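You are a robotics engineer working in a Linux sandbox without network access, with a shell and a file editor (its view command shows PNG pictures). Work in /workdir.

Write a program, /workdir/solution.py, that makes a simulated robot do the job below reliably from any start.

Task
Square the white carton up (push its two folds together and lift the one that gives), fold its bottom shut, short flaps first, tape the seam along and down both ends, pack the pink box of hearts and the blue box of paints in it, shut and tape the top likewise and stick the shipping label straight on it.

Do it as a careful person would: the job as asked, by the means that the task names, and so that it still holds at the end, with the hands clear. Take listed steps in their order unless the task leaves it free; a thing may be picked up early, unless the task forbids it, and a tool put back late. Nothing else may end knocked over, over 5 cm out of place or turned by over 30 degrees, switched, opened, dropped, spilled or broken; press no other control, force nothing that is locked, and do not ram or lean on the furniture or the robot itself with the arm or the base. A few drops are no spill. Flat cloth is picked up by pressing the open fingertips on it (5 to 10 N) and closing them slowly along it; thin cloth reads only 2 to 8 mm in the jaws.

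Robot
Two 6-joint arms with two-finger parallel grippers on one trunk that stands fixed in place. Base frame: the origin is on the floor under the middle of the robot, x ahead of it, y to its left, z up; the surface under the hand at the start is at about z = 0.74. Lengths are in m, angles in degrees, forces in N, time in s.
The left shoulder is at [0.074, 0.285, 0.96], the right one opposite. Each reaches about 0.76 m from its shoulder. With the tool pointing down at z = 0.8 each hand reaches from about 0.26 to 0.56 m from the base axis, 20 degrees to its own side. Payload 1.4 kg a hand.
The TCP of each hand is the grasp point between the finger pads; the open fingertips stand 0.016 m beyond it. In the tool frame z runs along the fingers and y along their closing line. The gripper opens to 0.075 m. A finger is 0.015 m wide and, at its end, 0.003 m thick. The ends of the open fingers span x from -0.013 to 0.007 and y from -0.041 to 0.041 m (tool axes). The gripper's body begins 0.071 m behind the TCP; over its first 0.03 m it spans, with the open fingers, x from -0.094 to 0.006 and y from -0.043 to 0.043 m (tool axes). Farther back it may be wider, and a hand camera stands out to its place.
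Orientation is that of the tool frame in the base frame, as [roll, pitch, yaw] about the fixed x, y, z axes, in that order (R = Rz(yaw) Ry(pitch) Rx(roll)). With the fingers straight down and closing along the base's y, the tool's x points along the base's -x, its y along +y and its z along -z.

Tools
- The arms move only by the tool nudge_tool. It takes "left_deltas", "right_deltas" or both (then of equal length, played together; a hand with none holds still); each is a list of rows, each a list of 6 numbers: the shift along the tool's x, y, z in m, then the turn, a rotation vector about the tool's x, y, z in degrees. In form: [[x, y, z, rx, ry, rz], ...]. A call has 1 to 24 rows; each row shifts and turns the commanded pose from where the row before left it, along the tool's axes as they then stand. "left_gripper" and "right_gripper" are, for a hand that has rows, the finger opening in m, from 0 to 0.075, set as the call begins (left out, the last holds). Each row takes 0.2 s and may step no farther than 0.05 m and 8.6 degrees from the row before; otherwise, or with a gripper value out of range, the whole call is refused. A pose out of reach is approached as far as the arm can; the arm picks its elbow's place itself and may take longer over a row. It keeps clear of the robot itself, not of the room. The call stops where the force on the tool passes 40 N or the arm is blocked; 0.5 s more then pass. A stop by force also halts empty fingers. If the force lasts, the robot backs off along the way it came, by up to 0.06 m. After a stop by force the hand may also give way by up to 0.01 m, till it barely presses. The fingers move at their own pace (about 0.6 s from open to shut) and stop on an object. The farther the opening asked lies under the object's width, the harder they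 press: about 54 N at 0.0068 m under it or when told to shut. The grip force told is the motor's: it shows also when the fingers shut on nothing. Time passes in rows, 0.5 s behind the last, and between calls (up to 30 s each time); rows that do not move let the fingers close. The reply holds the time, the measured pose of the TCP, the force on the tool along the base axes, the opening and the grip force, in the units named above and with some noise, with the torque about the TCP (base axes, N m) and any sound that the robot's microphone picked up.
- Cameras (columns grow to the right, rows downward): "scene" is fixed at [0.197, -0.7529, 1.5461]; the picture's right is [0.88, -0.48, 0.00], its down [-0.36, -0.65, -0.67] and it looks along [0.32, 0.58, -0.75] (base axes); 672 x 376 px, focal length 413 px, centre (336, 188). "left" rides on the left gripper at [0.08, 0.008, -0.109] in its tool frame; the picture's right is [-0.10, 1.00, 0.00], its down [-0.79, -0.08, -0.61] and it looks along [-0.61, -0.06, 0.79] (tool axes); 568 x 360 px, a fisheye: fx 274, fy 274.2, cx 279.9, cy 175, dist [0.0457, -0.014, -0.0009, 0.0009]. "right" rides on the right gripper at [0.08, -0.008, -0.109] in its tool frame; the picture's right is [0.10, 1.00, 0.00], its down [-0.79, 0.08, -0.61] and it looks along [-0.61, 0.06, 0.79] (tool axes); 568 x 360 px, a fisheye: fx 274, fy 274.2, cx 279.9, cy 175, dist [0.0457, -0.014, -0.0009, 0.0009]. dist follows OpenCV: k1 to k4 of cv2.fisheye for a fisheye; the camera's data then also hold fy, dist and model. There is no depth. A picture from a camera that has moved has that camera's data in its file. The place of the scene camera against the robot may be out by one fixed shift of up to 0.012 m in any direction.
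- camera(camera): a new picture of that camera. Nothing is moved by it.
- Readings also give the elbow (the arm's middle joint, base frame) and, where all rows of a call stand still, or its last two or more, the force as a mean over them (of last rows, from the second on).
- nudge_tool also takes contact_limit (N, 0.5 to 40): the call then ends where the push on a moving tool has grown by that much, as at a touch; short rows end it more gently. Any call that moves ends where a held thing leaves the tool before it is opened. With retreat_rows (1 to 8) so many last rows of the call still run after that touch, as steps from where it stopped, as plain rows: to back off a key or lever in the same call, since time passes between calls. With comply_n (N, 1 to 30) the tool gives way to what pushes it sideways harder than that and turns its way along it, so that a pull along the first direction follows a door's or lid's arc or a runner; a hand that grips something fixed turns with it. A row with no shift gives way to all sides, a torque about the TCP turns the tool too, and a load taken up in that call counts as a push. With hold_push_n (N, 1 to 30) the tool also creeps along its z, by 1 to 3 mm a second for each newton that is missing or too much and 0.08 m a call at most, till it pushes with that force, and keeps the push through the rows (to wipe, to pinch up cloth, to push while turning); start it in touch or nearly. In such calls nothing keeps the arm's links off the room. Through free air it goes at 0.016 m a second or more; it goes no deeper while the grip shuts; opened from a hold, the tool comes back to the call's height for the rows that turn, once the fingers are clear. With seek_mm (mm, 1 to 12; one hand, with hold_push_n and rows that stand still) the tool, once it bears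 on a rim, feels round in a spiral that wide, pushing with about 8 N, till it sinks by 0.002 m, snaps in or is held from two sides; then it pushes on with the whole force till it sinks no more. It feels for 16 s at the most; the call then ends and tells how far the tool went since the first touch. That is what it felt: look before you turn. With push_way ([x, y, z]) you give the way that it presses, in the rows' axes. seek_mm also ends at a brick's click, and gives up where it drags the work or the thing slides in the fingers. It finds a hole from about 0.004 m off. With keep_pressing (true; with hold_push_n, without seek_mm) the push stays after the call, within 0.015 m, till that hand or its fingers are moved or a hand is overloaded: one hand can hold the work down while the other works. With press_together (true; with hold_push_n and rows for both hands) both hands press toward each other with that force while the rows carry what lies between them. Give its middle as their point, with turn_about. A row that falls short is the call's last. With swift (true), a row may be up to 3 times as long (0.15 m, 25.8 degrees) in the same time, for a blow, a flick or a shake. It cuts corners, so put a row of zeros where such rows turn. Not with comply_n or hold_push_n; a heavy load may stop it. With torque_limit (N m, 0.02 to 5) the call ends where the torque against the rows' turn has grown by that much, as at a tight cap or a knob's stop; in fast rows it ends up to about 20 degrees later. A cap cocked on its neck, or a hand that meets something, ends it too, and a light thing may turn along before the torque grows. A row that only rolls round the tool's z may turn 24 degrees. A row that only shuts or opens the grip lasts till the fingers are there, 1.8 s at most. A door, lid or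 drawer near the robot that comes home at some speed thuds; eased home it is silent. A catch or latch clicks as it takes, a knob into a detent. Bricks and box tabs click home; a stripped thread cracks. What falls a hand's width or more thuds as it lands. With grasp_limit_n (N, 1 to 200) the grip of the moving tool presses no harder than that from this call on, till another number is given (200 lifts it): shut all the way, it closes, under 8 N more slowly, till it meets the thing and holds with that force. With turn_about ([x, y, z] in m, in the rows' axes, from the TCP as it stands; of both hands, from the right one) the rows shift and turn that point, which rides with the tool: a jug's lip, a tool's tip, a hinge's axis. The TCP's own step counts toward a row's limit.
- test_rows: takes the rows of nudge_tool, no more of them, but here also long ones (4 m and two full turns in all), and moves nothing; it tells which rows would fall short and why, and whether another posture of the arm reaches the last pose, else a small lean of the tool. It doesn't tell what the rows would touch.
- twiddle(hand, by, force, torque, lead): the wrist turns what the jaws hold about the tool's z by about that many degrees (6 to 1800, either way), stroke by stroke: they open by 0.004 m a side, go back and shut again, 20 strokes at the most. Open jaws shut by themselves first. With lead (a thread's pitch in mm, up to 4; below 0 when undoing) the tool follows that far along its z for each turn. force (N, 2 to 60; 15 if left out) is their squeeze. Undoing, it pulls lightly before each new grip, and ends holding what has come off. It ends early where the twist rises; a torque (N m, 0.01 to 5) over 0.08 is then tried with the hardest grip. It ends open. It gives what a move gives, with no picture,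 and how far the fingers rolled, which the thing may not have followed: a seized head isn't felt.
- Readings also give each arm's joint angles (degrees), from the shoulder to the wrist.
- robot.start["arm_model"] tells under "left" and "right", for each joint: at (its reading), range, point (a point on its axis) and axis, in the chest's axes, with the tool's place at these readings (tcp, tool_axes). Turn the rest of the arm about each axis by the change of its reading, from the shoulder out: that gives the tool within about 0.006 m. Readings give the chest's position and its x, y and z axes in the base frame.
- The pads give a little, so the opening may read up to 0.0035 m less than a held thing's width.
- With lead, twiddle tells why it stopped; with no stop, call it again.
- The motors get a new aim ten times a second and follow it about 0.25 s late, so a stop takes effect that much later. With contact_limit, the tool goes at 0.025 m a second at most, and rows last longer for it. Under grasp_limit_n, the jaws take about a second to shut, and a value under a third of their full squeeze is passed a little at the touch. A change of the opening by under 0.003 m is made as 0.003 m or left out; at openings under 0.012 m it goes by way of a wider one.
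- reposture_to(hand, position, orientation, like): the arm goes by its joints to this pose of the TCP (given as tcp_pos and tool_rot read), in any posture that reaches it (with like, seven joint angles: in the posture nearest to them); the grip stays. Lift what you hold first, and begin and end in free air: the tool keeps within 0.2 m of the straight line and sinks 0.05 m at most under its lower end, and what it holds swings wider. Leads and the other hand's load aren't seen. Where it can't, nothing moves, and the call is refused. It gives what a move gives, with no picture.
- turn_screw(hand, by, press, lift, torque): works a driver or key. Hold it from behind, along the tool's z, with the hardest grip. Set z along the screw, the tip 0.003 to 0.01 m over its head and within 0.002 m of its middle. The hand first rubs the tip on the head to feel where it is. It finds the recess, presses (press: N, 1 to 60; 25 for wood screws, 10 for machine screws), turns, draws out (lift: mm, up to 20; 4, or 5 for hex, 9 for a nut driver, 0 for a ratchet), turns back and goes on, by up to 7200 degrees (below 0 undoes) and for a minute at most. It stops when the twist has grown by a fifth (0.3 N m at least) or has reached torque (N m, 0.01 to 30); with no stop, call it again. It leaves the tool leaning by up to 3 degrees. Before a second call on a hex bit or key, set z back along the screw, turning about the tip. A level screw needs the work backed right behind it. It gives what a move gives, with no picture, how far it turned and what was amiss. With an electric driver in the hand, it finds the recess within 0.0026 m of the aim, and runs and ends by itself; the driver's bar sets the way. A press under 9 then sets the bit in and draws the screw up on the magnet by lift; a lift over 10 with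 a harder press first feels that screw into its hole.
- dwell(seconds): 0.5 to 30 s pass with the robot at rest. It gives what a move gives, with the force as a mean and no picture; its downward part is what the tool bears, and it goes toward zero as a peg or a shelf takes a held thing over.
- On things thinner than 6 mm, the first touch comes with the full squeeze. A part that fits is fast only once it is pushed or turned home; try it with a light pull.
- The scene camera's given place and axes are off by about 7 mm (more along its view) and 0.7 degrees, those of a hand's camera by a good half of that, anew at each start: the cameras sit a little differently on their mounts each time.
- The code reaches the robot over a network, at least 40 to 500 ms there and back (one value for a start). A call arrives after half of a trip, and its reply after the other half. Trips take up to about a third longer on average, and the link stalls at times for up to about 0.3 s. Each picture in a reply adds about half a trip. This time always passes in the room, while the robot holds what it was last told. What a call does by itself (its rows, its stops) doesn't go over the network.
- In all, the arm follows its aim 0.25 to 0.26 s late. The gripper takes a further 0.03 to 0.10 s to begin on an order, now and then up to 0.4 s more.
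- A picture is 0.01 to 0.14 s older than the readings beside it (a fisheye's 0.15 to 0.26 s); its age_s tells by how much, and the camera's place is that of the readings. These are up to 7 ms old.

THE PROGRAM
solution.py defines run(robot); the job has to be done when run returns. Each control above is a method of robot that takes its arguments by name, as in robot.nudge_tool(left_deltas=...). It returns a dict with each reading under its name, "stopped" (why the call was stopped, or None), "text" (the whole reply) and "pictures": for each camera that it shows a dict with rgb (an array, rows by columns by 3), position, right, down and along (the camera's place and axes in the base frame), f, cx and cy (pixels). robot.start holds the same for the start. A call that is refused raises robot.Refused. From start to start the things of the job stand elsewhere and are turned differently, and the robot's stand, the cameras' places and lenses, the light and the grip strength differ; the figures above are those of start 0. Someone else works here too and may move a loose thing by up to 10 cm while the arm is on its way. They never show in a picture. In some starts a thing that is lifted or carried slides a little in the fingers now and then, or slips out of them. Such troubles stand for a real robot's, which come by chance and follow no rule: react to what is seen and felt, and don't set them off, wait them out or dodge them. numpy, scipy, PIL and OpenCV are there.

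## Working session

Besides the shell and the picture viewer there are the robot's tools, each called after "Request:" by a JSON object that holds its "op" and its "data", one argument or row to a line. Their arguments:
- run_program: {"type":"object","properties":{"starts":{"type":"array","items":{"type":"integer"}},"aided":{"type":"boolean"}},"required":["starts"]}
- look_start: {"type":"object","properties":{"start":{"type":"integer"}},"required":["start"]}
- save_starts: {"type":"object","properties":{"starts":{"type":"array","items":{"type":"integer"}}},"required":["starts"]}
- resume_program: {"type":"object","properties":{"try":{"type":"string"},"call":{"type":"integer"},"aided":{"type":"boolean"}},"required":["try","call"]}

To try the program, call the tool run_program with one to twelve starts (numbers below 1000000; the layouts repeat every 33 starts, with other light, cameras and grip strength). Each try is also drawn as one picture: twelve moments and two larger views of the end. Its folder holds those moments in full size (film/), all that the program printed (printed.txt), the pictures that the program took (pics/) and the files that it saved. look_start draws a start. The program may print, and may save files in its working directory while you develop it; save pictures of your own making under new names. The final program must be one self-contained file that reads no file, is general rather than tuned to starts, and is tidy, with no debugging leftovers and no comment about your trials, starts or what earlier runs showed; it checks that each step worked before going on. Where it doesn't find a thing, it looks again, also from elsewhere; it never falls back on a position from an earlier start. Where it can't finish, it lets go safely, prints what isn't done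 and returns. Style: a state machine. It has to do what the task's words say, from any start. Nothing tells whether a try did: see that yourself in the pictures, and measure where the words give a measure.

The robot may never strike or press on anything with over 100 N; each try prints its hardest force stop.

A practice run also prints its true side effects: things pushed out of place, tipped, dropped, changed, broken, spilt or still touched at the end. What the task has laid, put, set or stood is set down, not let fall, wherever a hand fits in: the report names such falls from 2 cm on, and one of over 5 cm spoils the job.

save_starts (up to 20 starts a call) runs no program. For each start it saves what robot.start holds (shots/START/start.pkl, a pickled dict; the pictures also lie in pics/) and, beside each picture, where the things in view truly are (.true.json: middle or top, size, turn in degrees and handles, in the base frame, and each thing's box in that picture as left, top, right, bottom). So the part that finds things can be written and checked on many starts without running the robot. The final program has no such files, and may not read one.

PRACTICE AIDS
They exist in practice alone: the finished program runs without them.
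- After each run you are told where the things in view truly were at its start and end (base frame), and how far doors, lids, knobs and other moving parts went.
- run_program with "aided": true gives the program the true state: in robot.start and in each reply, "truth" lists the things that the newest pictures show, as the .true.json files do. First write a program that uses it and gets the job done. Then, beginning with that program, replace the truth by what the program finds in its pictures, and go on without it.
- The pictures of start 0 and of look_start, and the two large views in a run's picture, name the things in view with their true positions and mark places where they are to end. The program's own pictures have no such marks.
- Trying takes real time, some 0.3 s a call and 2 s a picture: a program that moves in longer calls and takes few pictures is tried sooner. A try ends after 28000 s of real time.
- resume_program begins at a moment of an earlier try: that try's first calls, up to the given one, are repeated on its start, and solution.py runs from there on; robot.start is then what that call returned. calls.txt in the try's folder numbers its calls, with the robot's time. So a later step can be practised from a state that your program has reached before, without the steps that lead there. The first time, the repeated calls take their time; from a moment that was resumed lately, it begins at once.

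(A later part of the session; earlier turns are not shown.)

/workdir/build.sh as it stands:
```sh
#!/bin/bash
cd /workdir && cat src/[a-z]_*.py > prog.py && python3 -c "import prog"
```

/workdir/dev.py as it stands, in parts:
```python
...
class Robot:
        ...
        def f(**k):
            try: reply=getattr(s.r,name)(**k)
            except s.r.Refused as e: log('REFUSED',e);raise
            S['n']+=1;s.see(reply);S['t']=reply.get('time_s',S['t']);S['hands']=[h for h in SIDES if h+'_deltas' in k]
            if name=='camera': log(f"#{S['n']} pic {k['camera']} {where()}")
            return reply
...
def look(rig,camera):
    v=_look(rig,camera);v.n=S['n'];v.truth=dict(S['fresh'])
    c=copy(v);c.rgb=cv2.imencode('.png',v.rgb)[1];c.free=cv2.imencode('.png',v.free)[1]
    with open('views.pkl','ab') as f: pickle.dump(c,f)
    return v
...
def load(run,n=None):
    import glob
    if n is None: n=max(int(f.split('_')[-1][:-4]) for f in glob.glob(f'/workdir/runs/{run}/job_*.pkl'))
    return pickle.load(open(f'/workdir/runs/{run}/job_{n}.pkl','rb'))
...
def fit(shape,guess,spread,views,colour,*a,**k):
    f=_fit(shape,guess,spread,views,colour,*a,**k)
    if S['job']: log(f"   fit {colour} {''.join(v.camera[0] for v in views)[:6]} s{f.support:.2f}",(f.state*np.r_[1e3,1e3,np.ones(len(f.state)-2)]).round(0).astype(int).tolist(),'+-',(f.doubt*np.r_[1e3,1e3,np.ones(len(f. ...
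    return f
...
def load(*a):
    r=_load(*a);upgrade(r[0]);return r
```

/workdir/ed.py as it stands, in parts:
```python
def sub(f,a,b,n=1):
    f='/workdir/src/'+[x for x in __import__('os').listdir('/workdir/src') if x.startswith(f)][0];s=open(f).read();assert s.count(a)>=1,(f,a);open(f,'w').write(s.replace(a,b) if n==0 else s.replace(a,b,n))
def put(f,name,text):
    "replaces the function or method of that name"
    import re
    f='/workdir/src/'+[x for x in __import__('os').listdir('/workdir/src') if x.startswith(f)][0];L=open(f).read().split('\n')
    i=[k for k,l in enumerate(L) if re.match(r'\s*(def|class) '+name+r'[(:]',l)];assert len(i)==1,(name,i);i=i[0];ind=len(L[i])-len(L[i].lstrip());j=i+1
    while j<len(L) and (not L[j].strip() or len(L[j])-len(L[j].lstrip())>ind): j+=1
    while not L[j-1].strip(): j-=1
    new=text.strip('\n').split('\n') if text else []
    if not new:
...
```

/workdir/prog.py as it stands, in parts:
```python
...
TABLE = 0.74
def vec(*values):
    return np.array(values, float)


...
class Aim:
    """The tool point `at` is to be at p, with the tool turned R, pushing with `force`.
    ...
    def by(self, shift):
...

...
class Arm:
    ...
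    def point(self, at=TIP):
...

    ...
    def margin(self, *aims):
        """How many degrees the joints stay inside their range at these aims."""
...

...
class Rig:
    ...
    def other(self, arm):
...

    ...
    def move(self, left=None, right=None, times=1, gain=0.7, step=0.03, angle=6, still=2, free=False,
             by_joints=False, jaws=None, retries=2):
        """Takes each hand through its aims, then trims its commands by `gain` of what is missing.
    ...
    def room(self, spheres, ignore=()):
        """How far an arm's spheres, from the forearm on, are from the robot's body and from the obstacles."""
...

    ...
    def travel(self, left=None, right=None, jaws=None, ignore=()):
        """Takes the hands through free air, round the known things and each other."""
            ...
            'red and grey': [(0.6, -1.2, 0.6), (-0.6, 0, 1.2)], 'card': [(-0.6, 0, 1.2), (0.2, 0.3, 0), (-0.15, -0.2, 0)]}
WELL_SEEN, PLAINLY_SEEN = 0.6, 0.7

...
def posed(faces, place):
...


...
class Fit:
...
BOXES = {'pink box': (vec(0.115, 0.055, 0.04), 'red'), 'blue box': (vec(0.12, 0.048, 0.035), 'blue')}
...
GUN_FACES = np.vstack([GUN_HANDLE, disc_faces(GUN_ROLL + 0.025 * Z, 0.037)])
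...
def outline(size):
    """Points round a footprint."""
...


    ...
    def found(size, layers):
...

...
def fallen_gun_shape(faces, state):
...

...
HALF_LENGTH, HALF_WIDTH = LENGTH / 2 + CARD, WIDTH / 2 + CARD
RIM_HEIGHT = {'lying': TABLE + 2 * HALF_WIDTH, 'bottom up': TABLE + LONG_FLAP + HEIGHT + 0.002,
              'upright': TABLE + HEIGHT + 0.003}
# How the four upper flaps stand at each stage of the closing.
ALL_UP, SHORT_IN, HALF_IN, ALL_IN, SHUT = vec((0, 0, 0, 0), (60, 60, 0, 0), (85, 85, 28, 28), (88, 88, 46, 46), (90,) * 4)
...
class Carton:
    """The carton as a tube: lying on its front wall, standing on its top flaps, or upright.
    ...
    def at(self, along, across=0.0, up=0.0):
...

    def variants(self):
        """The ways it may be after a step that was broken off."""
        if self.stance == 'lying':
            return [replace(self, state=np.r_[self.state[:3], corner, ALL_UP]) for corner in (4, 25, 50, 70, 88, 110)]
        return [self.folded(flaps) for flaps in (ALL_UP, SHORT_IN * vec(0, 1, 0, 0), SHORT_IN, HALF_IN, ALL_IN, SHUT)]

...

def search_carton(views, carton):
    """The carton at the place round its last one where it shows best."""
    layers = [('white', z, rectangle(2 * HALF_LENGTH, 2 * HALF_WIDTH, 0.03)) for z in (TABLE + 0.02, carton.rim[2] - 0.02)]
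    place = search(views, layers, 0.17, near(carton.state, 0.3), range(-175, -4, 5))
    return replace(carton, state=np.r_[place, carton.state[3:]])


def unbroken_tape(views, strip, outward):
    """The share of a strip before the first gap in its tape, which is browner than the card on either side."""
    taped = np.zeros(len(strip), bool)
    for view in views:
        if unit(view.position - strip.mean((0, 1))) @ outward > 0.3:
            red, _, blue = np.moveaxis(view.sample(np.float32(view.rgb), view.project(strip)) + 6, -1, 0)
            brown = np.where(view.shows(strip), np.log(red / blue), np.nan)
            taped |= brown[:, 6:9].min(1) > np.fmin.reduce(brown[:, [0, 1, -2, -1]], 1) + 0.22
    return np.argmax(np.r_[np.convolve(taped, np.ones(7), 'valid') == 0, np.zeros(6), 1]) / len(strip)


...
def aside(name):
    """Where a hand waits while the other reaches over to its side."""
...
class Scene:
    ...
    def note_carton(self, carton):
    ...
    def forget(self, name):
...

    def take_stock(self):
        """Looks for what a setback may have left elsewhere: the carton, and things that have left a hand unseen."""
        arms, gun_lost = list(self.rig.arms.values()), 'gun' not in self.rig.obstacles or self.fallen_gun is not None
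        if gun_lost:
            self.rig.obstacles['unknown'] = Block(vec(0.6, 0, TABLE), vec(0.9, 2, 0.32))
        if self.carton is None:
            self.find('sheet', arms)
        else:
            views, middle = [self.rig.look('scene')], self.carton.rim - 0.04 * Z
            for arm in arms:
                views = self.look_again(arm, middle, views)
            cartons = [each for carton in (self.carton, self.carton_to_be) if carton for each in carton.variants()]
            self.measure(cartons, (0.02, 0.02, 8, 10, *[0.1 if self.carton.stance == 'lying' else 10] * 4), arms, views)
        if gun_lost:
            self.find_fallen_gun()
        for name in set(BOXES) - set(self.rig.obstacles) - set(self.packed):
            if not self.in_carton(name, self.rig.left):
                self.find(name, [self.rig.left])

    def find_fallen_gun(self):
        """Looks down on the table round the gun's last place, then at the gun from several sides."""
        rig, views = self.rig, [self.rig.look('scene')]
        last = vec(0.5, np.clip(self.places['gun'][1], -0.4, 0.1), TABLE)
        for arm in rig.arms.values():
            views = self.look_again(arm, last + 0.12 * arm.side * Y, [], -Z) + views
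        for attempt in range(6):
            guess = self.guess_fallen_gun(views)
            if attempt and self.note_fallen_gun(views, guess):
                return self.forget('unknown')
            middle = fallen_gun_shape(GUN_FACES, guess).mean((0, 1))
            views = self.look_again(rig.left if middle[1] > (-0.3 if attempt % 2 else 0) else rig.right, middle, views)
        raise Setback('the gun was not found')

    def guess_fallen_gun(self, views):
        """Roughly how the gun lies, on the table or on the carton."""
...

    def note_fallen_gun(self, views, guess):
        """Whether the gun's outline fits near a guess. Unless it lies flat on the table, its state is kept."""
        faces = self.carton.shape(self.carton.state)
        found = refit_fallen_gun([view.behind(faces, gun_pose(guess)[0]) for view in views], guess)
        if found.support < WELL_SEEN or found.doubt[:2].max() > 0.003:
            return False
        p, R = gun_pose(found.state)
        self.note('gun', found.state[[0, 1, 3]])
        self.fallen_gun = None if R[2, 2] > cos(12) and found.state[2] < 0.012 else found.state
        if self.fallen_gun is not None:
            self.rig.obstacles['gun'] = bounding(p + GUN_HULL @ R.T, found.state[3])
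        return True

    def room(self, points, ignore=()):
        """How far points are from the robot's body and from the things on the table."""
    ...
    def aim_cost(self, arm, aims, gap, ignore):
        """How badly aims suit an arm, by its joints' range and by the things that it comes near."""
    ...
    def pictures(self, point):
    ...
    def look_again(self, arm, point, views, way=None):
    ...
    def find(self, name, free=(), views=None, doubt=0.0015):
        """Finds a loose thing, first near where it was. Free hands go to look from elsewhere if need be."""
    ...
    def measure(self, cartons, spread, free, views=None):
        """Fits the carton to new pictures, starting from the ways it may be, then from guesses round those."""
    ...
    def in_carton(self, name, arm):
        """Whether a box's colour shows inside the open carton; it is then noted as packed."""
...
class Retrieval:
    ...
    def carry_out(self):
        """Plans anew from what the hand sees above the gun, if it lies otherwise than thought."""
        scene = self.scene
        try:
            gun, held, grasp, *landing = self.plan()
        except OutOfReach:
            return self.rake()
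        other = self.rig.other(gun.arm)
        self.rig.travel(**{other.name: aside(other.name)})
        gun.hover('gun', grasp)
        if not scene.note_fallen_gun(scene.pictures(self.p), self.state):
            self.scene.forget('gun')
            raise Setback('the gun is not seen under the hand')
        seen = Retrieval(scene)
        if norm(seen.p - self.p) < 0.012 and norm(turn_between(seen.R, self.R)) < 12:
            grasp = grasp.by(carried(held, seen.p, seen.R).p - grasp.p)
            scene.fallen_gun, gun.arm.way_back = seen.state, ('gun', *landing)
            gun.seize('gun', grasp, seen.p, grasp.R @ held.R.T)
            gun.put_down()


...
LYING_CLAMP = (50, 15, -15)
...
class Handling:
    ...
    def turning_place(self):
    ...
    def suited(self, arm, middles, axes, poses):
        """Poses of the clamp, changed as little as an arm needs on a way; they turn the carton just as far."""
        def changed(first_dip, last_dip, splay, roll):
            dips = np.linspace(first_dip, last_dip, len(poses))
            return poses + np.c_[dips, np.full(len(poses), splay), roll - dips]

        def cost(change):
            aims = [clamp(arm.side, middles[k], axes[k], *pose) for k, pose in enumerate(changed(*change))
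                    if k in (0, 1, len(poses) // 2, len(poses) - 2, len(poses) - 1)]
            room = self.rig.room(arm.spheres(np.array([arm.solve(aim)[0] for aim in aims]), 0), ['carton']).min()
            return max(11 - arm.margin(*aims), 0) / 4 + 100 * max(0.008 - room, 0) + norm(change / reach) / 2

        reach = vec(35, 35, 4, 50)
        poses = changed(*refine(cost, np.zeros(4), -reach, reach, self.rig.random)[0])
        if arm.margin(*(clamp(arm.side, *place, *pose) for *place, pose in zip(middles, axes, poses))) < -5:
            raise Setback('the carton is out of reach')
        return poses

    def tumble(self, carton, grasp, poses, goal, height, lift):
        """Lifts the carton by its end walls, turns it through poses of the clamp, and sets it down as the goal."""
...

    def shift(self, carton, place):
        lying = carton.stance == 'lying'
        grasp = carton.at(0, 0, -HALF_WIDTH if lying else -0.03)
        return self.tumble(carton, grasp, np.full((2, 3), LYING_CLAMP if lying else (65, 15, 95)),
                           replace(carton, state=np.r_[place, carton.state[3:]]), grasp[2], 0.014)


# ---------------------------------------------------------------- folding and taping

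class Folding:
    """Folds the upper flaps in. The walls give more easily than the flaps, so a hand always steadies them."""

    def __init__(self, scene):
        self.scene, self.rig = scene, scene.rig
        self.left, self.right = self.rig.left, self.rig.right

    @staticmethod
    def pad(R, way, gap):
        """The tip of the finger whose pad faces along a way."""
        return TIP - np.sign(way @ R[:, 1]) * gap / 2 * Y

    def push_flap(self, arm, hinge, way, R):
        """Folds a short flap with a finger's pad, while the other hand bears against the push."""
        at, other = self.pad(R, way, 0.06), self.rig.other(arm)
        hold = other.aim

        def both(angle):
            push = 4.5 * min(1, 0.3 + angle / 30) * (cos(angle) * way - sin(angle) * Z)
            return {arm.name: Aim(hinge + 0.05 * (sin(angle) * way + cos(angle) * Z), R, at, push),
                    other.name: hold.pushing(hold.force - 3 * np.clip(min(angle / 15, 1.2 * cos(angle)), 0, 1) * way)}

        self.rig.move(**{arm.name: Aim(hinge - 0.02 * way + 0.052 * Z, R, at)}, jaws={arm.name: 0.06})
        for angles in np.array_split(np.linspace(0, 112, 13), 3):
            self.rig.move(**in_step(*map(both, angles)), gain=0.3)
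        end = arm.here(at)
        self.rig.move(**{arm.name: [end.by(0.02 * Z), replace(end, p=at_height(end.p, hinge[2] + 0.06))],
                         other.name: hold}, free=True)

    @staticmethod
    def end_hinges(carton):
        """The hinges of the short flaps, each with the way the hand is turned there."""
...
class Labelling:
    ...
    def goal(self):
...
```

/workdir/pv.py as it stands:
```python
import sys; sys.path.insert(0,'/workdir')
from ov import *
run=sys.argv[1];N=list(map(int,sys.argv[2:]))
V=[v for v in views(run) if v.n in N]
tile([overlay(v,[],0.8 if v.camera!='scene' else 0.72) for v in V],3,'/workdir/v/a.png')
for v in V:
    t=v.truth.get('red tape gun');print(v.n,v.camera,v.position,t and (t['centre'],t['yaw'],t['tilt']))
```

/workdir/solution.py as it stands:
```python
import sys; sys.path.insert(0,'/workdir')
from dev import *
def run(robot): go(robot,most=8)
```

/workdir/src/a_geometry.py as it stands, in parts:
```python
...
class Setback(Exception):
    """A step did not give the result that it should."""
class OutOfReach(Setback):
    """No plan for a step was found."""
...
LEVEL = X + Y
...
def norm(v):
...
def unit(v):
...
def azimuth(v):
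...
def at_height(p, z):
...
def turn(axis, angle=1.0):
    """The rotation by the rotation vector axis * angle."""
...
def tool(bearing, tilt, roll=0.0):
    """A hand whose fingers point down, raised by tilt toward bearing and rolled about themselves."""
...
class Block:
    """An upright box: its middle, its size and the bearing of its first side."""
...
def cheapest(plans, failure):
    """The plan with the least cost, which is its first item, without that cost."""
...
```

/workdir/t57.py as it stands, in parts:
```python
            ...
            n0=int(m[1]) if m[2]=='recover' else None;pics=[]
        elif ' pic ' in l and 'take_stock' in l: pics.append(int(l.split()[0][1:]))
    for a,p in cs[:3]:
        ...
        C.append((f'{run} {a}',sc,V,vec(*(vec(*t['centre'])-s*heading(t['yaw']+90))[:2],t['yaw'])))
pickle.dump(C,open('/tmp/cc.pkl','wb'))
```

```bash
cd /workdir && python3 - <<'E'
from ed import *
put('f','search_carton','')
put('g','take_stock','''
    def take_stock(self):
        """Looks for what a setback may have left elsewhere: the carton, and things that have left a hand unseen."""
        gun_lost = 'gun' not in self.rig.obstacles or self.fallen_gun is not None
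        if gun_lost:
            self.rig.obstacles['unknown'] = Block(vec(0.6, 0, TABLE), vec(0.9, 2, 0.32))
        if self.carton is None:
            self.find('sheet', self.rig.arms.values())
        else:
            self.find_carton()
        if gun_lost:
            self.find_fallen_gun()
        for name in set(BOXES) - set(self.rig.obstacles) - set(self.packed):
            if not self.in_carton(name, self.rig.left):
                self.find(name, [self.rig.left])

    def find_carton(self):
        """The carton may have been pushed some way, and its flaps may stand otherwise."""
        arms, views = list(self.rig.arms.values()), [self.rig.look('scene')]
        for arm in arms:
            views = self.look_again(arm, self.carton.rim - 0.04 * Z, views)
        spread = vec(0.02, 0.02, 8, 10, *[0.1 if self.carton.stance == 'lying' else 10] * 4)
        cartons = [search_carton(carton, spread, views) for carton in (self.carton, self.carton_to_be) if carton]
        self.measure([each for carton in cartons for each in carton.variants()], spread, arms, views)
        self.measure([self.carton] + self.carton.variants(), spread, arms)
''')
put('g','find_fallen_gun','''
    def find_fallen_gun(self):
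        """Looks by turns down on the table, ever farther from the gun's last place, and at the likeliest place."""
        rig, views, last = self.rig, [self.rig.look('scene')], at_height(self.places['gun'], TABLE)
        places = sorted(vec(*product((0.32, 0.54), (-0.54, -0.28, 0.12, 0.3), [TABLE])), key=lambda place: norm(place - last))
        for k, place in enumerate([last, *places[1:]]):
            views = self.look_again(rig.left if place[1] > -0.1 else rig.right, place, [], -Z) + views
            middle = fallen_gun_shape(GUN_FACES, self.guess_fallen_gun(views)).mean((0, 1))
            views = self.look_again(rig.left if middle[1] > (-0.3 if k % 2 else 0) else rig.right, middle, views)
            if self.note_fallen_gun(views, self.guess_fallen_gun(views)):
                return self.forget('unknown')
        raise Setback('the gun was not found')
''')
sub('f','''def unbroken_tape(''','''def search_carton(carton, spread, views):
    """The carton as its outline fits best, from guesses ever farther round its place till one fits plainly."""
    fits = []
    for shift in sorted(product((0, -0.06, 0.06), np.linspace(-0.24, 0.24, 9)), key=lambda each: np.hypot(*each)):
        fits.append(fit(carton.shape, carton.state + np.r_[shift, np.zeros(6)], spread, views, 'card'))
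        if fits[-1].support > PLAINLY_SEEN:
            break
    best = max(fits, key=lambda each: each.support)
    return replace(carton, state=best.state) if best.support > fits[0].support + 0.1 else carton


def unbroken_tape(''')
E
./build.sh; cat > t58.py <<'E'
from dev import *
import time
C=pickle.load(open('/tmp/cc.pkl','rb'));spread=vec(0.02,0.02,8,10,10,10,10,10)
for name,sc,V,t in C[int(sys.argv[1])::2]:
    o=[]
    for dy in (0,0.14):
        c=replace(sc.carton,state=sc.carton.state+np.r_[0.02*(dy>0),dy,np.zeros(6)]);t0=time.time();f=search_carton(c,spread,V)
        o.append('%4.0f %4.0f %3.0f s%.2f %2.0fs |'%(*(f.state[:3]-t)*vec(1e3,1e3,1),fit(f.shape,f.state,spread,V,'card').support,time.time()-t0))
    print(name,c.stance[:2],*o,flush=True)
E
export OMP_NUM_THREADS=1; (python3 t58.py 0 > /tmp/a0 & python3 t58.py 1 > /tmp/a1; wait); sort /tmp/a0 /tmp/a1
```

```text
103_start58 287 bo    3    3  -0 s0.93  0s |    1   22   0 s0.91  1s |
103_start58 354 bo    9    2  -2 s0.80  0s |    3    2  -0 s0.83  1s |
103_start58 389 bo    3    2  -0 s0.96  0s |    3    1  -1 s0.97  1s |
103_start61 502 up   -3   -1  -2 s0.82  1s |   -2    3  -0 s0.82  1s |
103_start61 537 up   -2    1   0 s0.91  0s |   -1    1   0 s0.91  2s |
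103_start61 615 up   -1    5   2 s0.83  0s |    1   -0   1 s0.83  2s |
103_start63 276 bo   -0  -10  -1 s0.83  0s |    1   -2  -1 s0.73  2s |
103_start63 312 bo    1   -2  -1 s0.90  0s |   -0    0   1 s0.90  2s |
103_start63 342 bo    1  -13  -2 s0.84  0s |    2   -2  -1 s0.83  2s |
103_start65 298 bo    2   40   1 s0.69  1s |   -1    0   1 s0.73  5s |
103_start65 337 bo   -1    0   1 s0.86  0s |   -2    2   1 s0.86  3s |
103_start65 372 bo   -2    2   1 s0.88  1s |   -1    1   0 s0.88  2s |
106_start67 251 bo   -1  -13  -1 s0.81  0s |    2   -0  -0 s0.81  1s |
106_start67 280 bo    2   -0  -1 s0.82  0s |   -0   -4  -1 s0.79  2s |
106_start67 307 bo   -0   -4  -1 s0.76  0s |    2   -3   0 s0.77  2s |
106_start70 249 bo   -6   -5  -1 s0.84  0s |   -3    1   1 s0.83  1s |
106_start70 285 bo   -0   -5   0 s0.81  0s |   -4    1  -1 s0.81  2s |
106_start70 321 bo   -4    1  -1 s0.88  0s |   -2    5  -0 s0.89  1s |
106_start71 445 up  -11   -0   0 s0.67  5s |  -11   -0   0 s0.73  2s |
106_start71 503 up  -10    0  -0 s0.71  0s |  -10   -0  -1 s0.71  2s |
106_start72 408 up    5    4  -0 s0.81  0s |    6    1  -1 s0.81  2s |
106_start72 573 up    6    2  -0 s0.85  0s |    6    2  -0 s0.85  2s |
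106_start72 608 up    6    2  -0 s0.76  0s |    6    4  -1 s0.76  2s |
106_start74 545 up    9    0  -1 s0.92  0s |    9   -5   0 s0.92  2s |
106_start74 566 up    9   -5   0 s0.89  0s |    9   -4   0 s0.89  2s |
106_start74 589 up    9   -4   0 s0.82  0s |    8   -5  -0 s0.82  2s |
106_start78 346 bo   -4   -1  -0 s0.76  2s |   -3   81  -2 s0.37  5s |
106_start78 363 bo   -4   -1  -1 s0.73  3s |  -53  486   9 s0.36  5s |
106_start78 380 bo   -4   -1  -0 s0.78  3s |  -17  202   0 s0.26  5s |
```

```bash
cd /workdir && ./lg 476 492 106_start78 | cut -c1-200 | grep -v "fit card"; python3 pv.py 106_start78 485 486
```

```text
#476 look_again:1577 r e[0 -2 -2] 1d F[0 1 0] R3 g75 BW=90 Bb=90 Fb=90 Lb=90 Rb=90 |371 -272 861 y-88 t90
   fit red and grey rlsr s0.23 [562,7,0,20,-3,180] +- [1.5,0.7,0.0,0.4]
   fit red and grey rlsr s0.24 [580,-18,0,17,4,174] +- [1.1,0.6,0.0,0.3]
#478 look_again:1577 l e[-1 2 -1] 1d F[0 -1 0] R5 g75 BW=90 Bb=90 Fb=90 Lb=90 Rb=90 |371 -272 861 y-88 t90
   fit red rlsr s0.83 [504,-57,0,108,-22,-90] +- [0.5,0.7,0.0,0.3]
   fit red rlsr s0.83 [505,-57,0,108,-21,-89] +- [0.5,0.7,0.0,0.4]
== #479 1201s fetch_gun
#481 carry_out:2041 l e[-1 -1 4] 0d F[2 1 -2] R2 g75 BW=90 Bb=90 Fb=90 Lb=90 Rb=90 |371 -272 861 y-88 t90
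#484 hover:1745 r e[1 4 1] 0d F[0 0 0] R3 g60 BW=90 Bb=90 Fb=90 Lb=90 Rb=90 |371 -273 861 y-88 t90
   fit red sr s0.60 [504,-62,0,109,-22,-89] +- [0.4,1.3,0.0,0.5]
   fit red sr s0.62 [504,-63,0,108,-18,-89] +- [0.5,1.4,0.0,0.5]
!! SETBACK Setback the gun is not seen under the hand [('fetch_gun',2829),('carry_out',2045)]
== #486 1228s recover
#487 draw_back:592 l e[1 -1 0] 0d F[0 0 0] R1 g75 r e[-1 1 0] 0d F[0 0 0] R2 g60 BW=90 Bb=90 Fb=90 Lb=90 Rb=90 |371 -273 861 y-88 t90
#488 step_clear:609 r e[1 -1 -1] 0d F[0 0 0] R2 g60 BW=90 Bb=90 Fb=90 Lb=90 Rb=90 |371 -273 861 y-88 t90
#489 step_clear:609 r e[0 -1 -4] 1d F[0 0 2] R1 g60 BW=90 Bb=90 Fb=90 Lb=90 Rb=90 |371 -273 861 y-88 t90
#490 step_clear:609 r e[-1 0 -4] 1d F[0 0 1] R2 g60 BW=90 Bb=90 Fb=90 Lb=90 Rb=90 |371 -273 861 y-88 t90
#491 1240s recover:2936 l e[-2 0 -1] 0d F[0 0 1] R4 g75 r e[0 -1 -2] 1d F[0 0 1] R3 g60 BW=90 Bb=90 Fb=90 Lb=90 Rb=90 |371 -273 861 y-88 t90
485 scene [ 0.225 -0.734  1.336] ([0.489, -0.007, 0.789], 108.0, 90)
486 right [ 0.542 -0.221  0.881] ([0.489, -0.007, 0.789], 108.0, 90)
```

View /workdir/v/a.png

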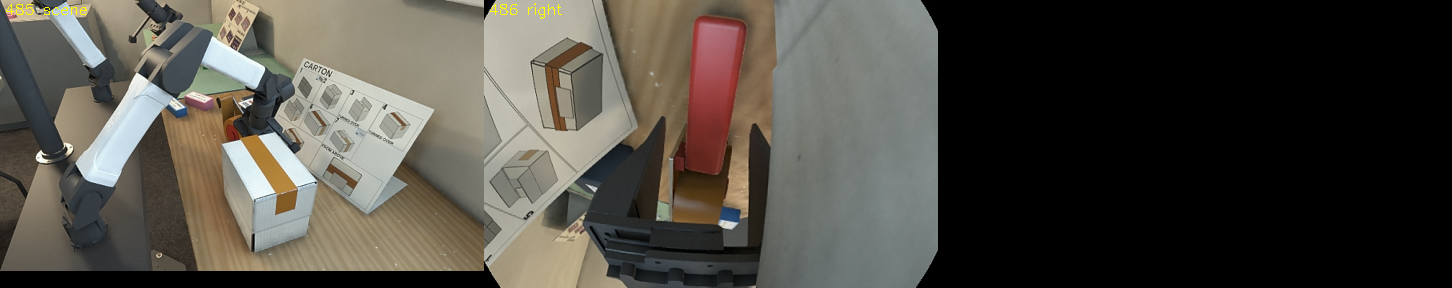

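```bash
cd /workdir && python3 - <<'E'
from ed import *
sub('g','def note_fallen_gun(self, views, guess):','def note_fallen_gun(self, views, guess, least=WELL_SEEN):')
sub('g','if found.support < WELL_SEEN or found.doubt[:2].max() > 0.003:','if found.support < least or found.doubt[:2].max() > 0.003:')
sub('h','scene.note_fallen_gun(scene.pictures(self.p), self.state):','scene.note_fallen_gun(scene.pictures(self.p), self.state, SEEN_AGAIN):')
sub('d','WELL_SEEN, PLAINLY_SEEN = 0.6, 0.7','SEEN_AGAIN, WELL_SEEN, PLAINLY_SEEN = 0.45, 0.6, 0.7')
E
./build.sh
./rs 106_start78 346 "most=8"
```

```text
(no output)
```

Request:
{"op": "resume_program", "data": {
  "try": "106_start78",
  "call": 346,
  "aided": true
}}

```text
start 78: the program ran to its end; ended at 1158 s after 184 calls; force stops 0; side effects: none; picture: runs/107_start78/film.png
truly, at the start (base frame, m): white carton middle [0.441, -0.147, 0.742], turned -89.0 degrees; pink box of hearts middle [0.426, 0.098, 0.76], turned 147.0 degrees; white carton inside top [0.396, -0.148, 0.813], turned -89.0 degrees; blue box of paints middle [0.35, 0.244, 0.757], turned -14.0 degrees; shipping label middle [0.584, 0.172, 0.815], turned -76.0 degrees; white carton left bottom flap middle [0.358, -0.118, 0.748], turned to 0.0 degrees (shut 90.0, open 0.0); white carton front bottom flap middle [0.354, -0.148, 0.742], turned to 0.0 degrees (shut 90.0, open 0.0); white carton left wall middle [0.44, -0.117, 0.748], turned to 2.0 degrees (shut 90.0, open 0.0); white carton back bottom flap middle [0.357, -0.288, 0.751], turned to 0.0 degrees (shut 90.0, open 0.0); white carton right bottom flap middle [0.361, -0.318, 0.744], turned to -0.0 degrees (shut 90.0, open 0.0); white carton back wall middle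 [0.443, -0.287, 0.751], turned to 178.0 degrees (shut 90.0, open 0.0); white carton left top flap middle [0.522, -0.115, 0.748], turned to 0.0 degrees (shut 90.0, open 0.0); white carton front top flap middle [0.527, -0.145, 0.742], turned to 0.0 degrees (shut 90.0, open 0.0); white carton right wall middle [0.443, -0.317, 0.744], turned to 2.0 degrees (shut 90.0, open 0.0); label feeder middle [0.616, 0.18, 0.777], turned -76.0 degrees; white carton back top flap middle [0.529, -0.285, 0.751], turned to 0.0 degrees (shut 90.0, open 0.0)
truly, at the end (base frame, m): white carton middle [0.369, -0.272, 0.861], turned -88.0 degrees; pink box of hearts middle [0.409, 0.355, 0.76], turned 36.0 degrees; white carton inside top [0.441, -0.27, 0.906], turned -88.0 degrees; blue box of paints middle [0.306, 0.339, 0.757], turned -162.0 degrees; shipping label middle [0.584, 0.172, 0.815], turned -76.0 degrees; white carton front bottom flap middle [0.405, -0.271, 0.912], turned to 90.3 degrees (shut 90.0, open 0.0); white carton right bottom flap middle [0.444, -0.336, 0.908], turned to 89.9 degrees (shut 90.0, open 0.0); white carton right wall middle [0.445, -0.372, 0.861], turned to 89.5 degrees (shut 90.0, open 0.0); white carton back bottom flap middle [0.477, -0.269, 0.912], turned to 90.0 degrees (shut 90.0, open 0.0); white carton left bottom flap middle [0.439, -0.204, 0.908], turned to 89.9 degrees (shut 90.0, open 0.0); white carton front top flap middle [0.37, -0.272, 0.775], turned to 0.8 degrees (shut 90.0, open 0.0); white carton back wall middle [0.513, -0.268, 0.861], turned to 90.5 degrees (shut 90.0, open 0.0); white carton right top flap middle [0.445, -0.372, 0.779], turned to 0.1 degrees (shut 90.0, open 0.0); white carton left wall middle [0.438, -0.168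, 0.861], turned to 89.5 degrees (shut 90.0, open 0.0); white carton left top flap middle [0.438, -0.168, 0.779], turned to -0.1 degrees (shut 90.0, open 0.0); red tape gun middle [0.511, -0.493, 0.769], turned 11.0 degrees
truly, parts that move: white carton left bottom flap turns from 90 (shut) to 0 (open) degrees: 0 at the start, 0 to 112.1 on the way, 89.9 at the end; white carton front bottom flap turns from 90 (shut) to 0 (open) degrees: 0 at the start, -4 to 90.3 on the way, 90.3 at the end; white carton left wall turns from 90 (shut) to 0 (open) degrees: 2 at the start, 2 to 135 on the way, 89.5 at the end; white carton back bottom flap turns from 90 (shut) to 0 (open) degrees: 0 at the start, -1.5 to 90.3 on the way, 90 at the end; white carton right bottom flap turns from 90 (shut) to 0 (open) degrees: -0 at the start, -0 to 124.9 on the way, 89.9 at the end; white carton back wall turns from 90 (shut) to 0 (open) degrees: 178 at the start, 45 to 178 on the way, 90.5 at the end; white carton left top flap turns from 90 (shut) to 0 (open) degrees: 0 at the start, -0.1 to 0 on the way, -0.1 at the end; white carton front top flap turns from 90 (shut) to 0 (open) degrees: 0 at the start, -0.4 to 2.3 on the way, 0.8 at the end
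Tape at the bottom, on the right wall, the seam and the left wall: [0.062 0.199 0.059] m
turn_over: the carton is out of reach
turn_over: the carton is out of reach
turn_over: the carton is out of reach
turn_over: the carton is out of reach
turn_over: the carton is out of reach
Not done: boxes packed, top taped, label stuck on
```

```bash
cd /workdir && grep -E "^==|^!!" runs/107_start78/log.txt | cut -c1-200 | head -40; cat > t59.py <<'E'
"from where can the carton be shifted?"
from dev import *
job=load('107_start78')[0];h=job.handling;sc=job.scene
print(sc.carton.state[:3],h.turning_place(),{k:(b.middle.round(2),b.size.round(2)) for k,b in job.rig.obstacles.items()})
def ok(c,place):
    grasp=c.at(0,0,-0.03);goal=replace(c,state=np.r_[place,c.state[3:]]);shares=np.r_[0,0,1,1.][:,None]
    m=grasp+shares*(at_height(goal.state,grasp[2])-grasp);ax=unit(c.u+shares*(goal.u-c.u));o=''
    for n,a in job.rig.arms.items():
        try: h.suited(a,m,ax,np.full((4,3),(65,15,95.)));o+='.'
        except Setback: o+=n[0]
    return o
for stance in ('bottom up','upright'):
  for yaw in (-90,-120,-60):
    print(stance,yaw)
    for x in (0.34,0.44,0.52):
        print(x,*(ok(Carton(stance,np.r_[x,y,yaw,90,SHUT]),vec(x,y,yaw))+'/'+ok(Carton(stance,np.r_[x,y,yaw,90,SHUT]),vec(0.44,0,-90)) for y in (-0.35,-0.3,-0.25,-0.2,-0.15,-0.1,0,0.1,0.15)),flush=True)
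E
python3 t59.py
```

```text
== #346 0s recover
== #366 770s fetch_gun
== #383 821s recover
== #400 859s fetch_gun
== #419 896s recover
== #431 924s check_tape
== #441 951s turn_over
!! SETBACK Setback the carton is out of reach [('turn_over', 2874), ('shift', 2311), ('tumble', 2269), ('suited', 2260)]
== #441 951s recover
== #453 978s turn_over
!! SETBACK Setback the carton is out of reach [('turn_over', 2874), ('shift', 2311), ('tumble', 2269), ('suited', 2260)]
== #453 978s recover
== #464 1008s turn_over
!! SETBACK Setback the carton is out of reach [('turn_over', 2874), ('shift', 2311), ('tumble', 2269), ('suited', 2260)]
== #464 1008s recover
== #476 1036s turn_over
!! SETBACK Setback the carton is out of reach [('turn_over', 2874), ('shift', 2311), ('tumble', 2269), ('suited', 2260)]
== #476 1036s recover
== #486 1061s turn_over
!! SETBACK Setback the carton is out of reach [('turn_over', 2874), ('shift', 2311), ('tumble', 2269), ('suited', 2260)]
== #486 1061s recover
== #497 1086s give_up
== #497 1086s recover
== #507 1107s put_gun_back
== #526 1142s put_gun_back
== #526 1142s finish
[  0.439  -0.269 -88.467] [  0.405   0.    -90.   ] {'table': (array([0.7 , 0.  , 0.64]), array([1.2, 3. , 0.2])), 'label': (array([0.6 , 0.18, 0.62]), array([0.14, 0.12, 0.4 ])), 'leaflet': (array([ 0.68, -0.12,  0.74]), array([0.15, 0.44, 0.54])), 'blue box': (array([0.3 , 0.34, 0.57]), array([0.12, 0.05, 0.4 ])), 'pink box': (array([0.41, 0.36, 0.58]), array([0.12, 0.06, 0.4 ])), 'carton': (array([ 0.44, -0.27,  0.83]), array([0.21, 0.15, 0.18])), 'gun': (array([ 0.51, -0.49,  0.6 ]), array([0.31, 0.12, 0.4 ]))}
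bottom up -90
0.34 .r/.r .r/.r .r/.r ../.. ../.. ../.. ../.. ../.. ../..
0.44 .r/.r .r/.r .r/.r ../.. ../.. ../.. ../.. ../.. ../..
0.52 .r/.r .r/.r .r/.r .r/.r ../.. ../.. ../.. ../.. ../..
bottom up -120
0.34 ../.. ../.. ../.. ../.. ../.. ../.. ../.. l./l. l./l.
0.44 l./.. ../.. ../.. ../.. ../.. ../.. l./l. l./l. l./l.
0.52 l./l. l./l. l./l. l./l. l./l. l./l. l./l. l./l. l./l.
bottom up -60
0.34 .r/.r .r/.r .r/.r .r/.r .r/.r .r/.r ../.. ../.. ../..
0.44 .r/.r .r/.r .r/.r .r/.r .r/.r .r/.r .r/.r ../.. ../..
0.52 .r/.r .r/.r .r/.r .r/.r .r/.r .r/.r .r/.r .r/.r .r/.r
upright -90
0.34 .r/.r .r/.r ../.. ../.. ../.. ../.. ../.. ../.. ../..
0.44 .r/.r .r/.r .r/.r ../.. ../.. ../.. ../.. ../.. ../..
0.52 .r/.r .r/.r .r/.r ../.. ../.. ../.. ../.. ../.. ../..
upright -120
0.34 ../.. ../.. ../.. ../.. ../.. ../.. ../.. l./l. l./l.
0.44 l./l. ../.. ../.. ../.. ../.. ../.. l./l. l./l. l./l.
0.52 l./l. l./l. l./l. l./l. l./l. l./l. l./l. l./l. l./l.
Still running in the background as job /tmp/bash_jobs.1000/89fbedc96f42 (pid 20608).
```

```bash
cd /workdir && kill -- -$(cat /tmp/bash_jobs.1000/89fbedc96f42/pid) 2>/dev/null; grep -n "class OutOfReach" -B6 -A6 src/a_geometry.py; grep -n "^def tool" -A8 src/a_geometry.py; python3 - <<'E'
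from ed import *
sub('i',"raise Setback('the carton is out of reach')","raise OutOfReach('the carton is out of reach')")
put('i','shift','''
    def shift(self, carton, place):
        lying = carton.stance == 'lying'
        grasp = carton.at(0, 0, -HALF_WIDTH if lying else -0.03)
        try:
            return self.tumble(carton, grasp, np.full((2, 3), LYING_CLAMP if lying else (65, 15, 95)),
                               replace(carton, state=np.r_[place, carton.state[3:]]), grasp[2], 0.014)
        except OutOfReach:
            if not lying:
                self.push(carton, place)
            raise

    def plan_push(self, carton, place):
        """An arm, its aim on a wall and its way from there, with the carton as it is to be expected after that."""
        pushes, plans, halves = [], [], (HALF_LENGTH * carton.u, HALF_WIDTH * carton.v)
        for (out, along), side, share, length in product((halves, halves[::-1]), (1, -1), np.linspace(-0.7, 0.7, 7),
                                                         (0.02, 0.04, 0.06, 0.09)):
            contact, way = at_height(carton.rim + side * out + share * along, TABLE + 0.06), -side * length * unit(out)
            after = carton.pushed(contact, way)
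            off, points = after.state[:3] - place, posed(outline(2 * vec(HALF_LENGTH, HALF_WIDTH)), after.state)
            cramped = max(0.015 - self.scene.room(points, ['carton']).min(), self.scene.front - points[:, 0].min(), 0)
            pushes.append((60 * norm(off[:2]) + abs(off[2]) / 4 + 200 * cramped, contact, way, after))
        for cost, contact, way, after in sorted(pushes, key=lambda each: each[0])[:24]:
            for arm, swing, tilt, roll in product(self.rig.arms.values(), (-45, 0, 45), (35, 50, 65), (90, -90)):
                aim = Aim(contact, tool(azimuth(way) + swing, tilt, roll))
                plans.append((cost + self.scene.aim_cost(arm, [aim.by(-0.022 * unit(way))], 0, ()) + abs(swing) / 90
                              + self.scene.aim_cost(arm, [aim.by(way)], 0, ['carton']), arm, aim, way, after))
        return cheapest(plans, 'the carton cannot be pushed')

    def push(self, carton, place):
        """Pushes a carton that the hands cannot clamp nearer to a place, with shut fingertips low on a wall."""
        rig, (arm, aim, way, after) = self.rig, self.plan_push(carton, place)
        rig.travel(**{rig.other(arm).name: aside(rig.other(arm).name)})
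        rig.travel(**{arm.name: aim.by(-0.035 * unit(way))}, jaws={arm.name: 0})
        rig.move(**{arm.name: aim.by(-0.012 * unit(way))})
        self.scene.carton_to_be = after
        rig.move(**{arm.name: aim.by(way)}, step=0.01)
        rig.move(**{arm.name: aim.by(way - 0.04 * unit(way))}, free=True)
        self.scene.note_carton(after)
''')
sub('f','''    def variants(self):''','''    def pushed(self, contact, way):
        """The carton after a fingertip that does not slide on it has gone a way from a point."""
        state, lever, step = self.state.copy(), (contact - self.rim) * LEVEL, way / 8
        for _ in range(8):
            spin = np.cross(lever, step)[2] / (FRICTION_RADIUS ** 2 + lever @ lever)
            state[:3] += step - spin * np.cross(Z, lever) + np.degrees(spin) * Z
            lever = turn(Z, np.degrees(spin)) @ lever
        return replace(self, state=state)

    def variants(self):''')
sub('f','''# How the four upper flaps''','''FRICTION_RADIUS = 0.1  # how far from its middle the table's friction acts on a carton that turns
# How the four upper flaps''')
E
./build.sh; cat > t59.py <<'E'
from dev import *
import time
job=load('107_start78')[0];h=job.handling;sc=job.scene
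for st in ((0.44,-0.27,-88),(0.44,-0.1,-55),(0.46,0,-125),(0.53,-0.2,-70),(0.4,0.12,-110)):
    c=Carton('bottom up',np.r_[st,90,SHUT])
    for k in range(3):
        sc.note_carton(c);t0=time.time();arm,aim,way,c2=h.plan_push(c,h.turning_place());print(c.state[:3],arm.name,aim.p,aim.R[:,2].round(2),way,'m%.0f'%arm.margin(aim,aim.by(way)),c2.state[:3],'%.0fs'%(time.time()-t0),flush=True);c=c2
E
timeout 300 python3 t59.py
```

```text
17-
18-
19-class Setback(Exception):
20-    """A step did not give the result that it should."""
21-
22-
23:class OutOfReach(Setback):
24-    """No plan for a step was found."""
25-
26-
27-TROUBLES = Setback, ValueError, IndexError, cv2.error  # the last three come of pictures that show too little
28-
29-
90:def tool(bearing, tilt, roll=0.0):
91-    """A hand whose fingers point down, raised by tilt toward bearing and rolled about themselves."""
92-    return turn(Z, bearing) @ turn(Y, 180 - tilt) @ turn(Z, roll)
93-
94-
95-@dataclass
96-class Block:
97-    """An upright box: its middle, its size and the bearing of its first side."""
98-    middle: np.ndarray
[  0.44  -0.27 -88.  ] right [ 0.444 -0.373  0.8  ] [ 0.39  0.42 -0.82] [-0.003  0.09  -0.   ] m56 [  0.437  -0.18  -88.   ] 1s
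[  0.437  -0.18  -88.   ] right [ 0.44  -0.283  0.8  ] [-0.02  0.57 -0.82] [-0.003  0.09  -0.   ] m26 [  0.434  -0.09  -88.   ] 1s
[  0.434  -0.09  -88.   ] right [ 0.437 -0.194  0.8  ] [-0.02  0.57 -0.82] [-0.003  0.09  -0.   ] m38 [  0.431  -0.    -88.   ] 1s
[  0.44  -0.1  -55.  ] right [ 0.457 -0.214  0.8  ] [ 0.1   0.56 -0.82] [-0.052  0.074 -0.   ] m45 [  0.415  -0.025 -68.459] 1s
[  0.415  -0.025 -68.459] right [ 0.406 -0.14   0.8  ] [-0.21  0.53 -0.82] [-0.015  0.037 -0.   ] m28 [  0.412   0.011 -73.91 ] 0s
[  0.412   0.011 -73.91 ] left [0.321 0.06  0.8  ] [ 0.55  0.16 -0.82] [0.058 0.017 0.   ] m54 [  0.456   0.008 -87.07 ] 1s
[   0.46    0.   -125.  ] left [0.477 0.114 0.8  ] [ 0.1  -0.56 -0.82] [-0.052 -0.074  0.   ] m55 [   0.435   -0.075 -111.541] 0s
[   0.435   -0.075 -111.541] right [ 0.445 -0.19   0.8  ] [ 0.21  0.53 -0.82] [ 0.033  0.084 -0.   ] m56 [  0.442   0.004 -98.081] 1s
[  0.442   0.004 -98.081] right [ 0.478 -0.106  0.8  ] [ 0.11  0.76 -0.64] [ 0.006  0.04  -0.   ] m41 [  0.437   0.039 -92.63 ] 0s
[  0.53  -0.2  -70.  ] right [ 0.549 -0.303  0.8  ] [ 0.32  0.69 -0.64] [-0.031  0.085 -0.   ] m30 [  0.508  -0.114 -75.119] 0s
[  0.508  -0.114 -75.119] right [ 0.535 -0.214  0.8  ] [ 0.29  0.5  -0.82] [-0.023  0.087 -0.   ] m49 [  0.485  -0.027 -75.119] 0s
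[  0.485  -0.027 -75.119] left [0.509 0.086 0.8  ] [ 0.66 -0.38 -0.64] [ 0.023 -0.087  0.   ] m29 [  0.483  -0.106 -88.578] 0s
[   0.4     0.12 -110.  ] left [0.387 0.235 0.8  ] [-0.2  -0.54 -0.82] [-0.031 -0.085  0.   ] m29 [  0.396   0.041 -96.541] 0s
[  0.396   0.041 -96.541] left [0.356 0.15  0.8  ] [-0.07 -0.57 -0.82] [-0.005 -0.04   0.   ] m53 [  0.401   0.006 -91.09 ] 1s
[  0.401   0.006 -91.09 ] left [0.386 0.109 0.8  ] [-0.01 -0.57 -0.82] [-0.   -0.02  0.  ] m54 [  0.403  -0.014 -90.113] 1s
```

```bash
cd /workdir && ./rs 107_start78 441 "most=8,stop='close_carton',snap={'push':['scene']}"
```

```text
(no output)
```

Request:
{"op": "resume_program", "data": {
  "try": "107_start78",
  "call": 441,
  "aided": true
}}

```text
start 78: the program ran to its end; ended at 1625 s after 154 calls; force stops 0; side effects: none; picture: runs/108_start78/film.png
truly, at the start (base frame, m): white carton middle [0.441, -0.147, 0.742], turned -89.0 degrees; pink box of hearts middle [0.426, 0.098, 0.76], turned 147.0 degrees; white carton inside top [0.396, -0.148, 0.813], turned -89.0 degrees; blue box of paints middle [0.35, 0.244, 0.757], turned -14.0 degrees; shipping label middle [0.584, 0.172, 0.815], turned -76.0 degrees; white carton left bottom flap middle [0.358, -0.118, 0.748], turned to 0.0 degrees (shut 90.0, open 0.0); white carton front bottom flap middle [0.354, -0.148, 0.742], turned to 0.0 degrees (shut 90.0, open 0.0); white carton left wall middle [0.44, -0.117, 0.748], turned to 2.0 degrees (shut 90.0, open 0.0); white carton back bottom flap middle [0.357, -0.288, 0.751], turned to 0.0 degrees (shut 90.0, open 0.0); white carton right bottom flap middle [0.361, -0.318, 0.744], turned to -0.0 degrees (shut 90.0, open 0.0); white carton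 back wall middle [0.443, -0.287, 0.751], turned to 178.0 degrees (shut 90.0, open 0.0); white carton left top flap middle [0.522, -0.115, 0.748], turned to 0.0 degrees (shut 90.0, open 0.0); white carton front top flap middle [0.527, -0.145, 0.742], turned to 0.0 degrees (shut 90.0, open 0.0); white carton right wall middle [0.443, -0.317, 0.744], turned to 2.0 degrees (shut 90.0, open 0.0); label feeder middle [0.616, 0.18, 0.777], turned -76.0 degrees; white carton back top flap middle [0.529, -0.285, 0.751], turned to 0.0 degrees (shut 90.0, open 0.0)
truly, at the end (base frame, m): white carton middle [0.417, -0.271, 0.885], turned 29.0 degrees; pink box of hearts middle [0.409, 0.355, 0.76], turned 36.0 degrees; white carton inside top [0.395, -0.232, 0.814], turned 29.0 degrees; blue box of paints middle [0.306, 0.339, 0.757], turned -162.0 degrees; shipping label middle [0.584, 0.172, 0.815], turned -76.0 degrees; white carton right bottom flap middle [0.452, -0.198, 0.813], turned to 90.0 degrees (shut 90.0, open 0.0); white carton front bottom flap middle [0.392, -0.227, 0.85], turned to 90.3 degrees (shut 90.0, open 0.0); white carton back bottom flap middle [0.393, -0.227, 0.777], turned to 90.1 degrees (shut 90.0, open 0.0); white carton right wall middle [0.506, -0.222, 0.813], turned to 89.5 degrees (shut 90.0, open 0.0); white carton left bottom flap middle [0.336, -0.262, 0.814], turned to 90.0 degrees (shut 90.0, open 0.0); white carton left wall middle [0.328, -0.321, 0.813], turned to 89.5 degrees (shut 90.0, open 0.0); white carton front top flap middle [0.459, -0.347, 0.886], turned to -0.5 degrees (shut 90.0, open 0.0); white carton left top flap middle [0.368, -0.393, 0.813], turned to -0.3 degrees (shut 90.0, open 0.0); white carton back wall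 middle [0.417, -0.271, 0.742], turned to 90.5 degrees (shut 90.0, open 0.0); red tape gun middle [0.514, 0.096, 0.769], turned 105.0 degrees; white carton right top flap middle [0.546, -0.294, 0.814], turned to 1.0 degrees (shut 90.0, open 0.0)
truly, parts that move: white carton left bottom flap turns from 90 (shut) to 0 (open) degrees: 0 at the start, 0 to 90 on the way, 90 at the end; white carton front bottom flap turns from 90 (shut) to 0 (open) degrees: 0 at the start, 0 to 90.3 on the way, 90.3 at the end; white carton left wall turns from 90 (shut) to 0 (open) degrees: 2 at the start, 2 to 89.5 on the way, 89.5 at the end; white carton back bottom flap turns from 90 (shut) to 0 (open) degrees: 0 at the start, 0 to 90.1 on the way, 90.1 at the end; white carton right bottom flap turns from 90 (shut) to 0 (open) degrees: -0 at the start, -0 to 90 on the way, 90 at the end; white carton back wall turns from 90 (shut) to 0 (open) degrees: 178 at the start, 90.5 to 178 on the way, 90.5 at the end; white carton left top flap turns from 90 (shut) to 0 (open) degrees: 0 at the start, -0.3 to 0 on the way, -0.3 at the end; white carton front top flap turns from 90 (shut) to 0 (open) degrees: 0 at the start, -0.5 to 0.9 on the way, -0.5 at the end
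recover: the carton is not as expected
recover: the carton is not as expected
recover: the carton is not as expected
recover: the carton is not as expected
recover: the carton is not as expected
recover: the carton is not as expected
recover: the carton is not as expected
recover: the carton is not as expected
```

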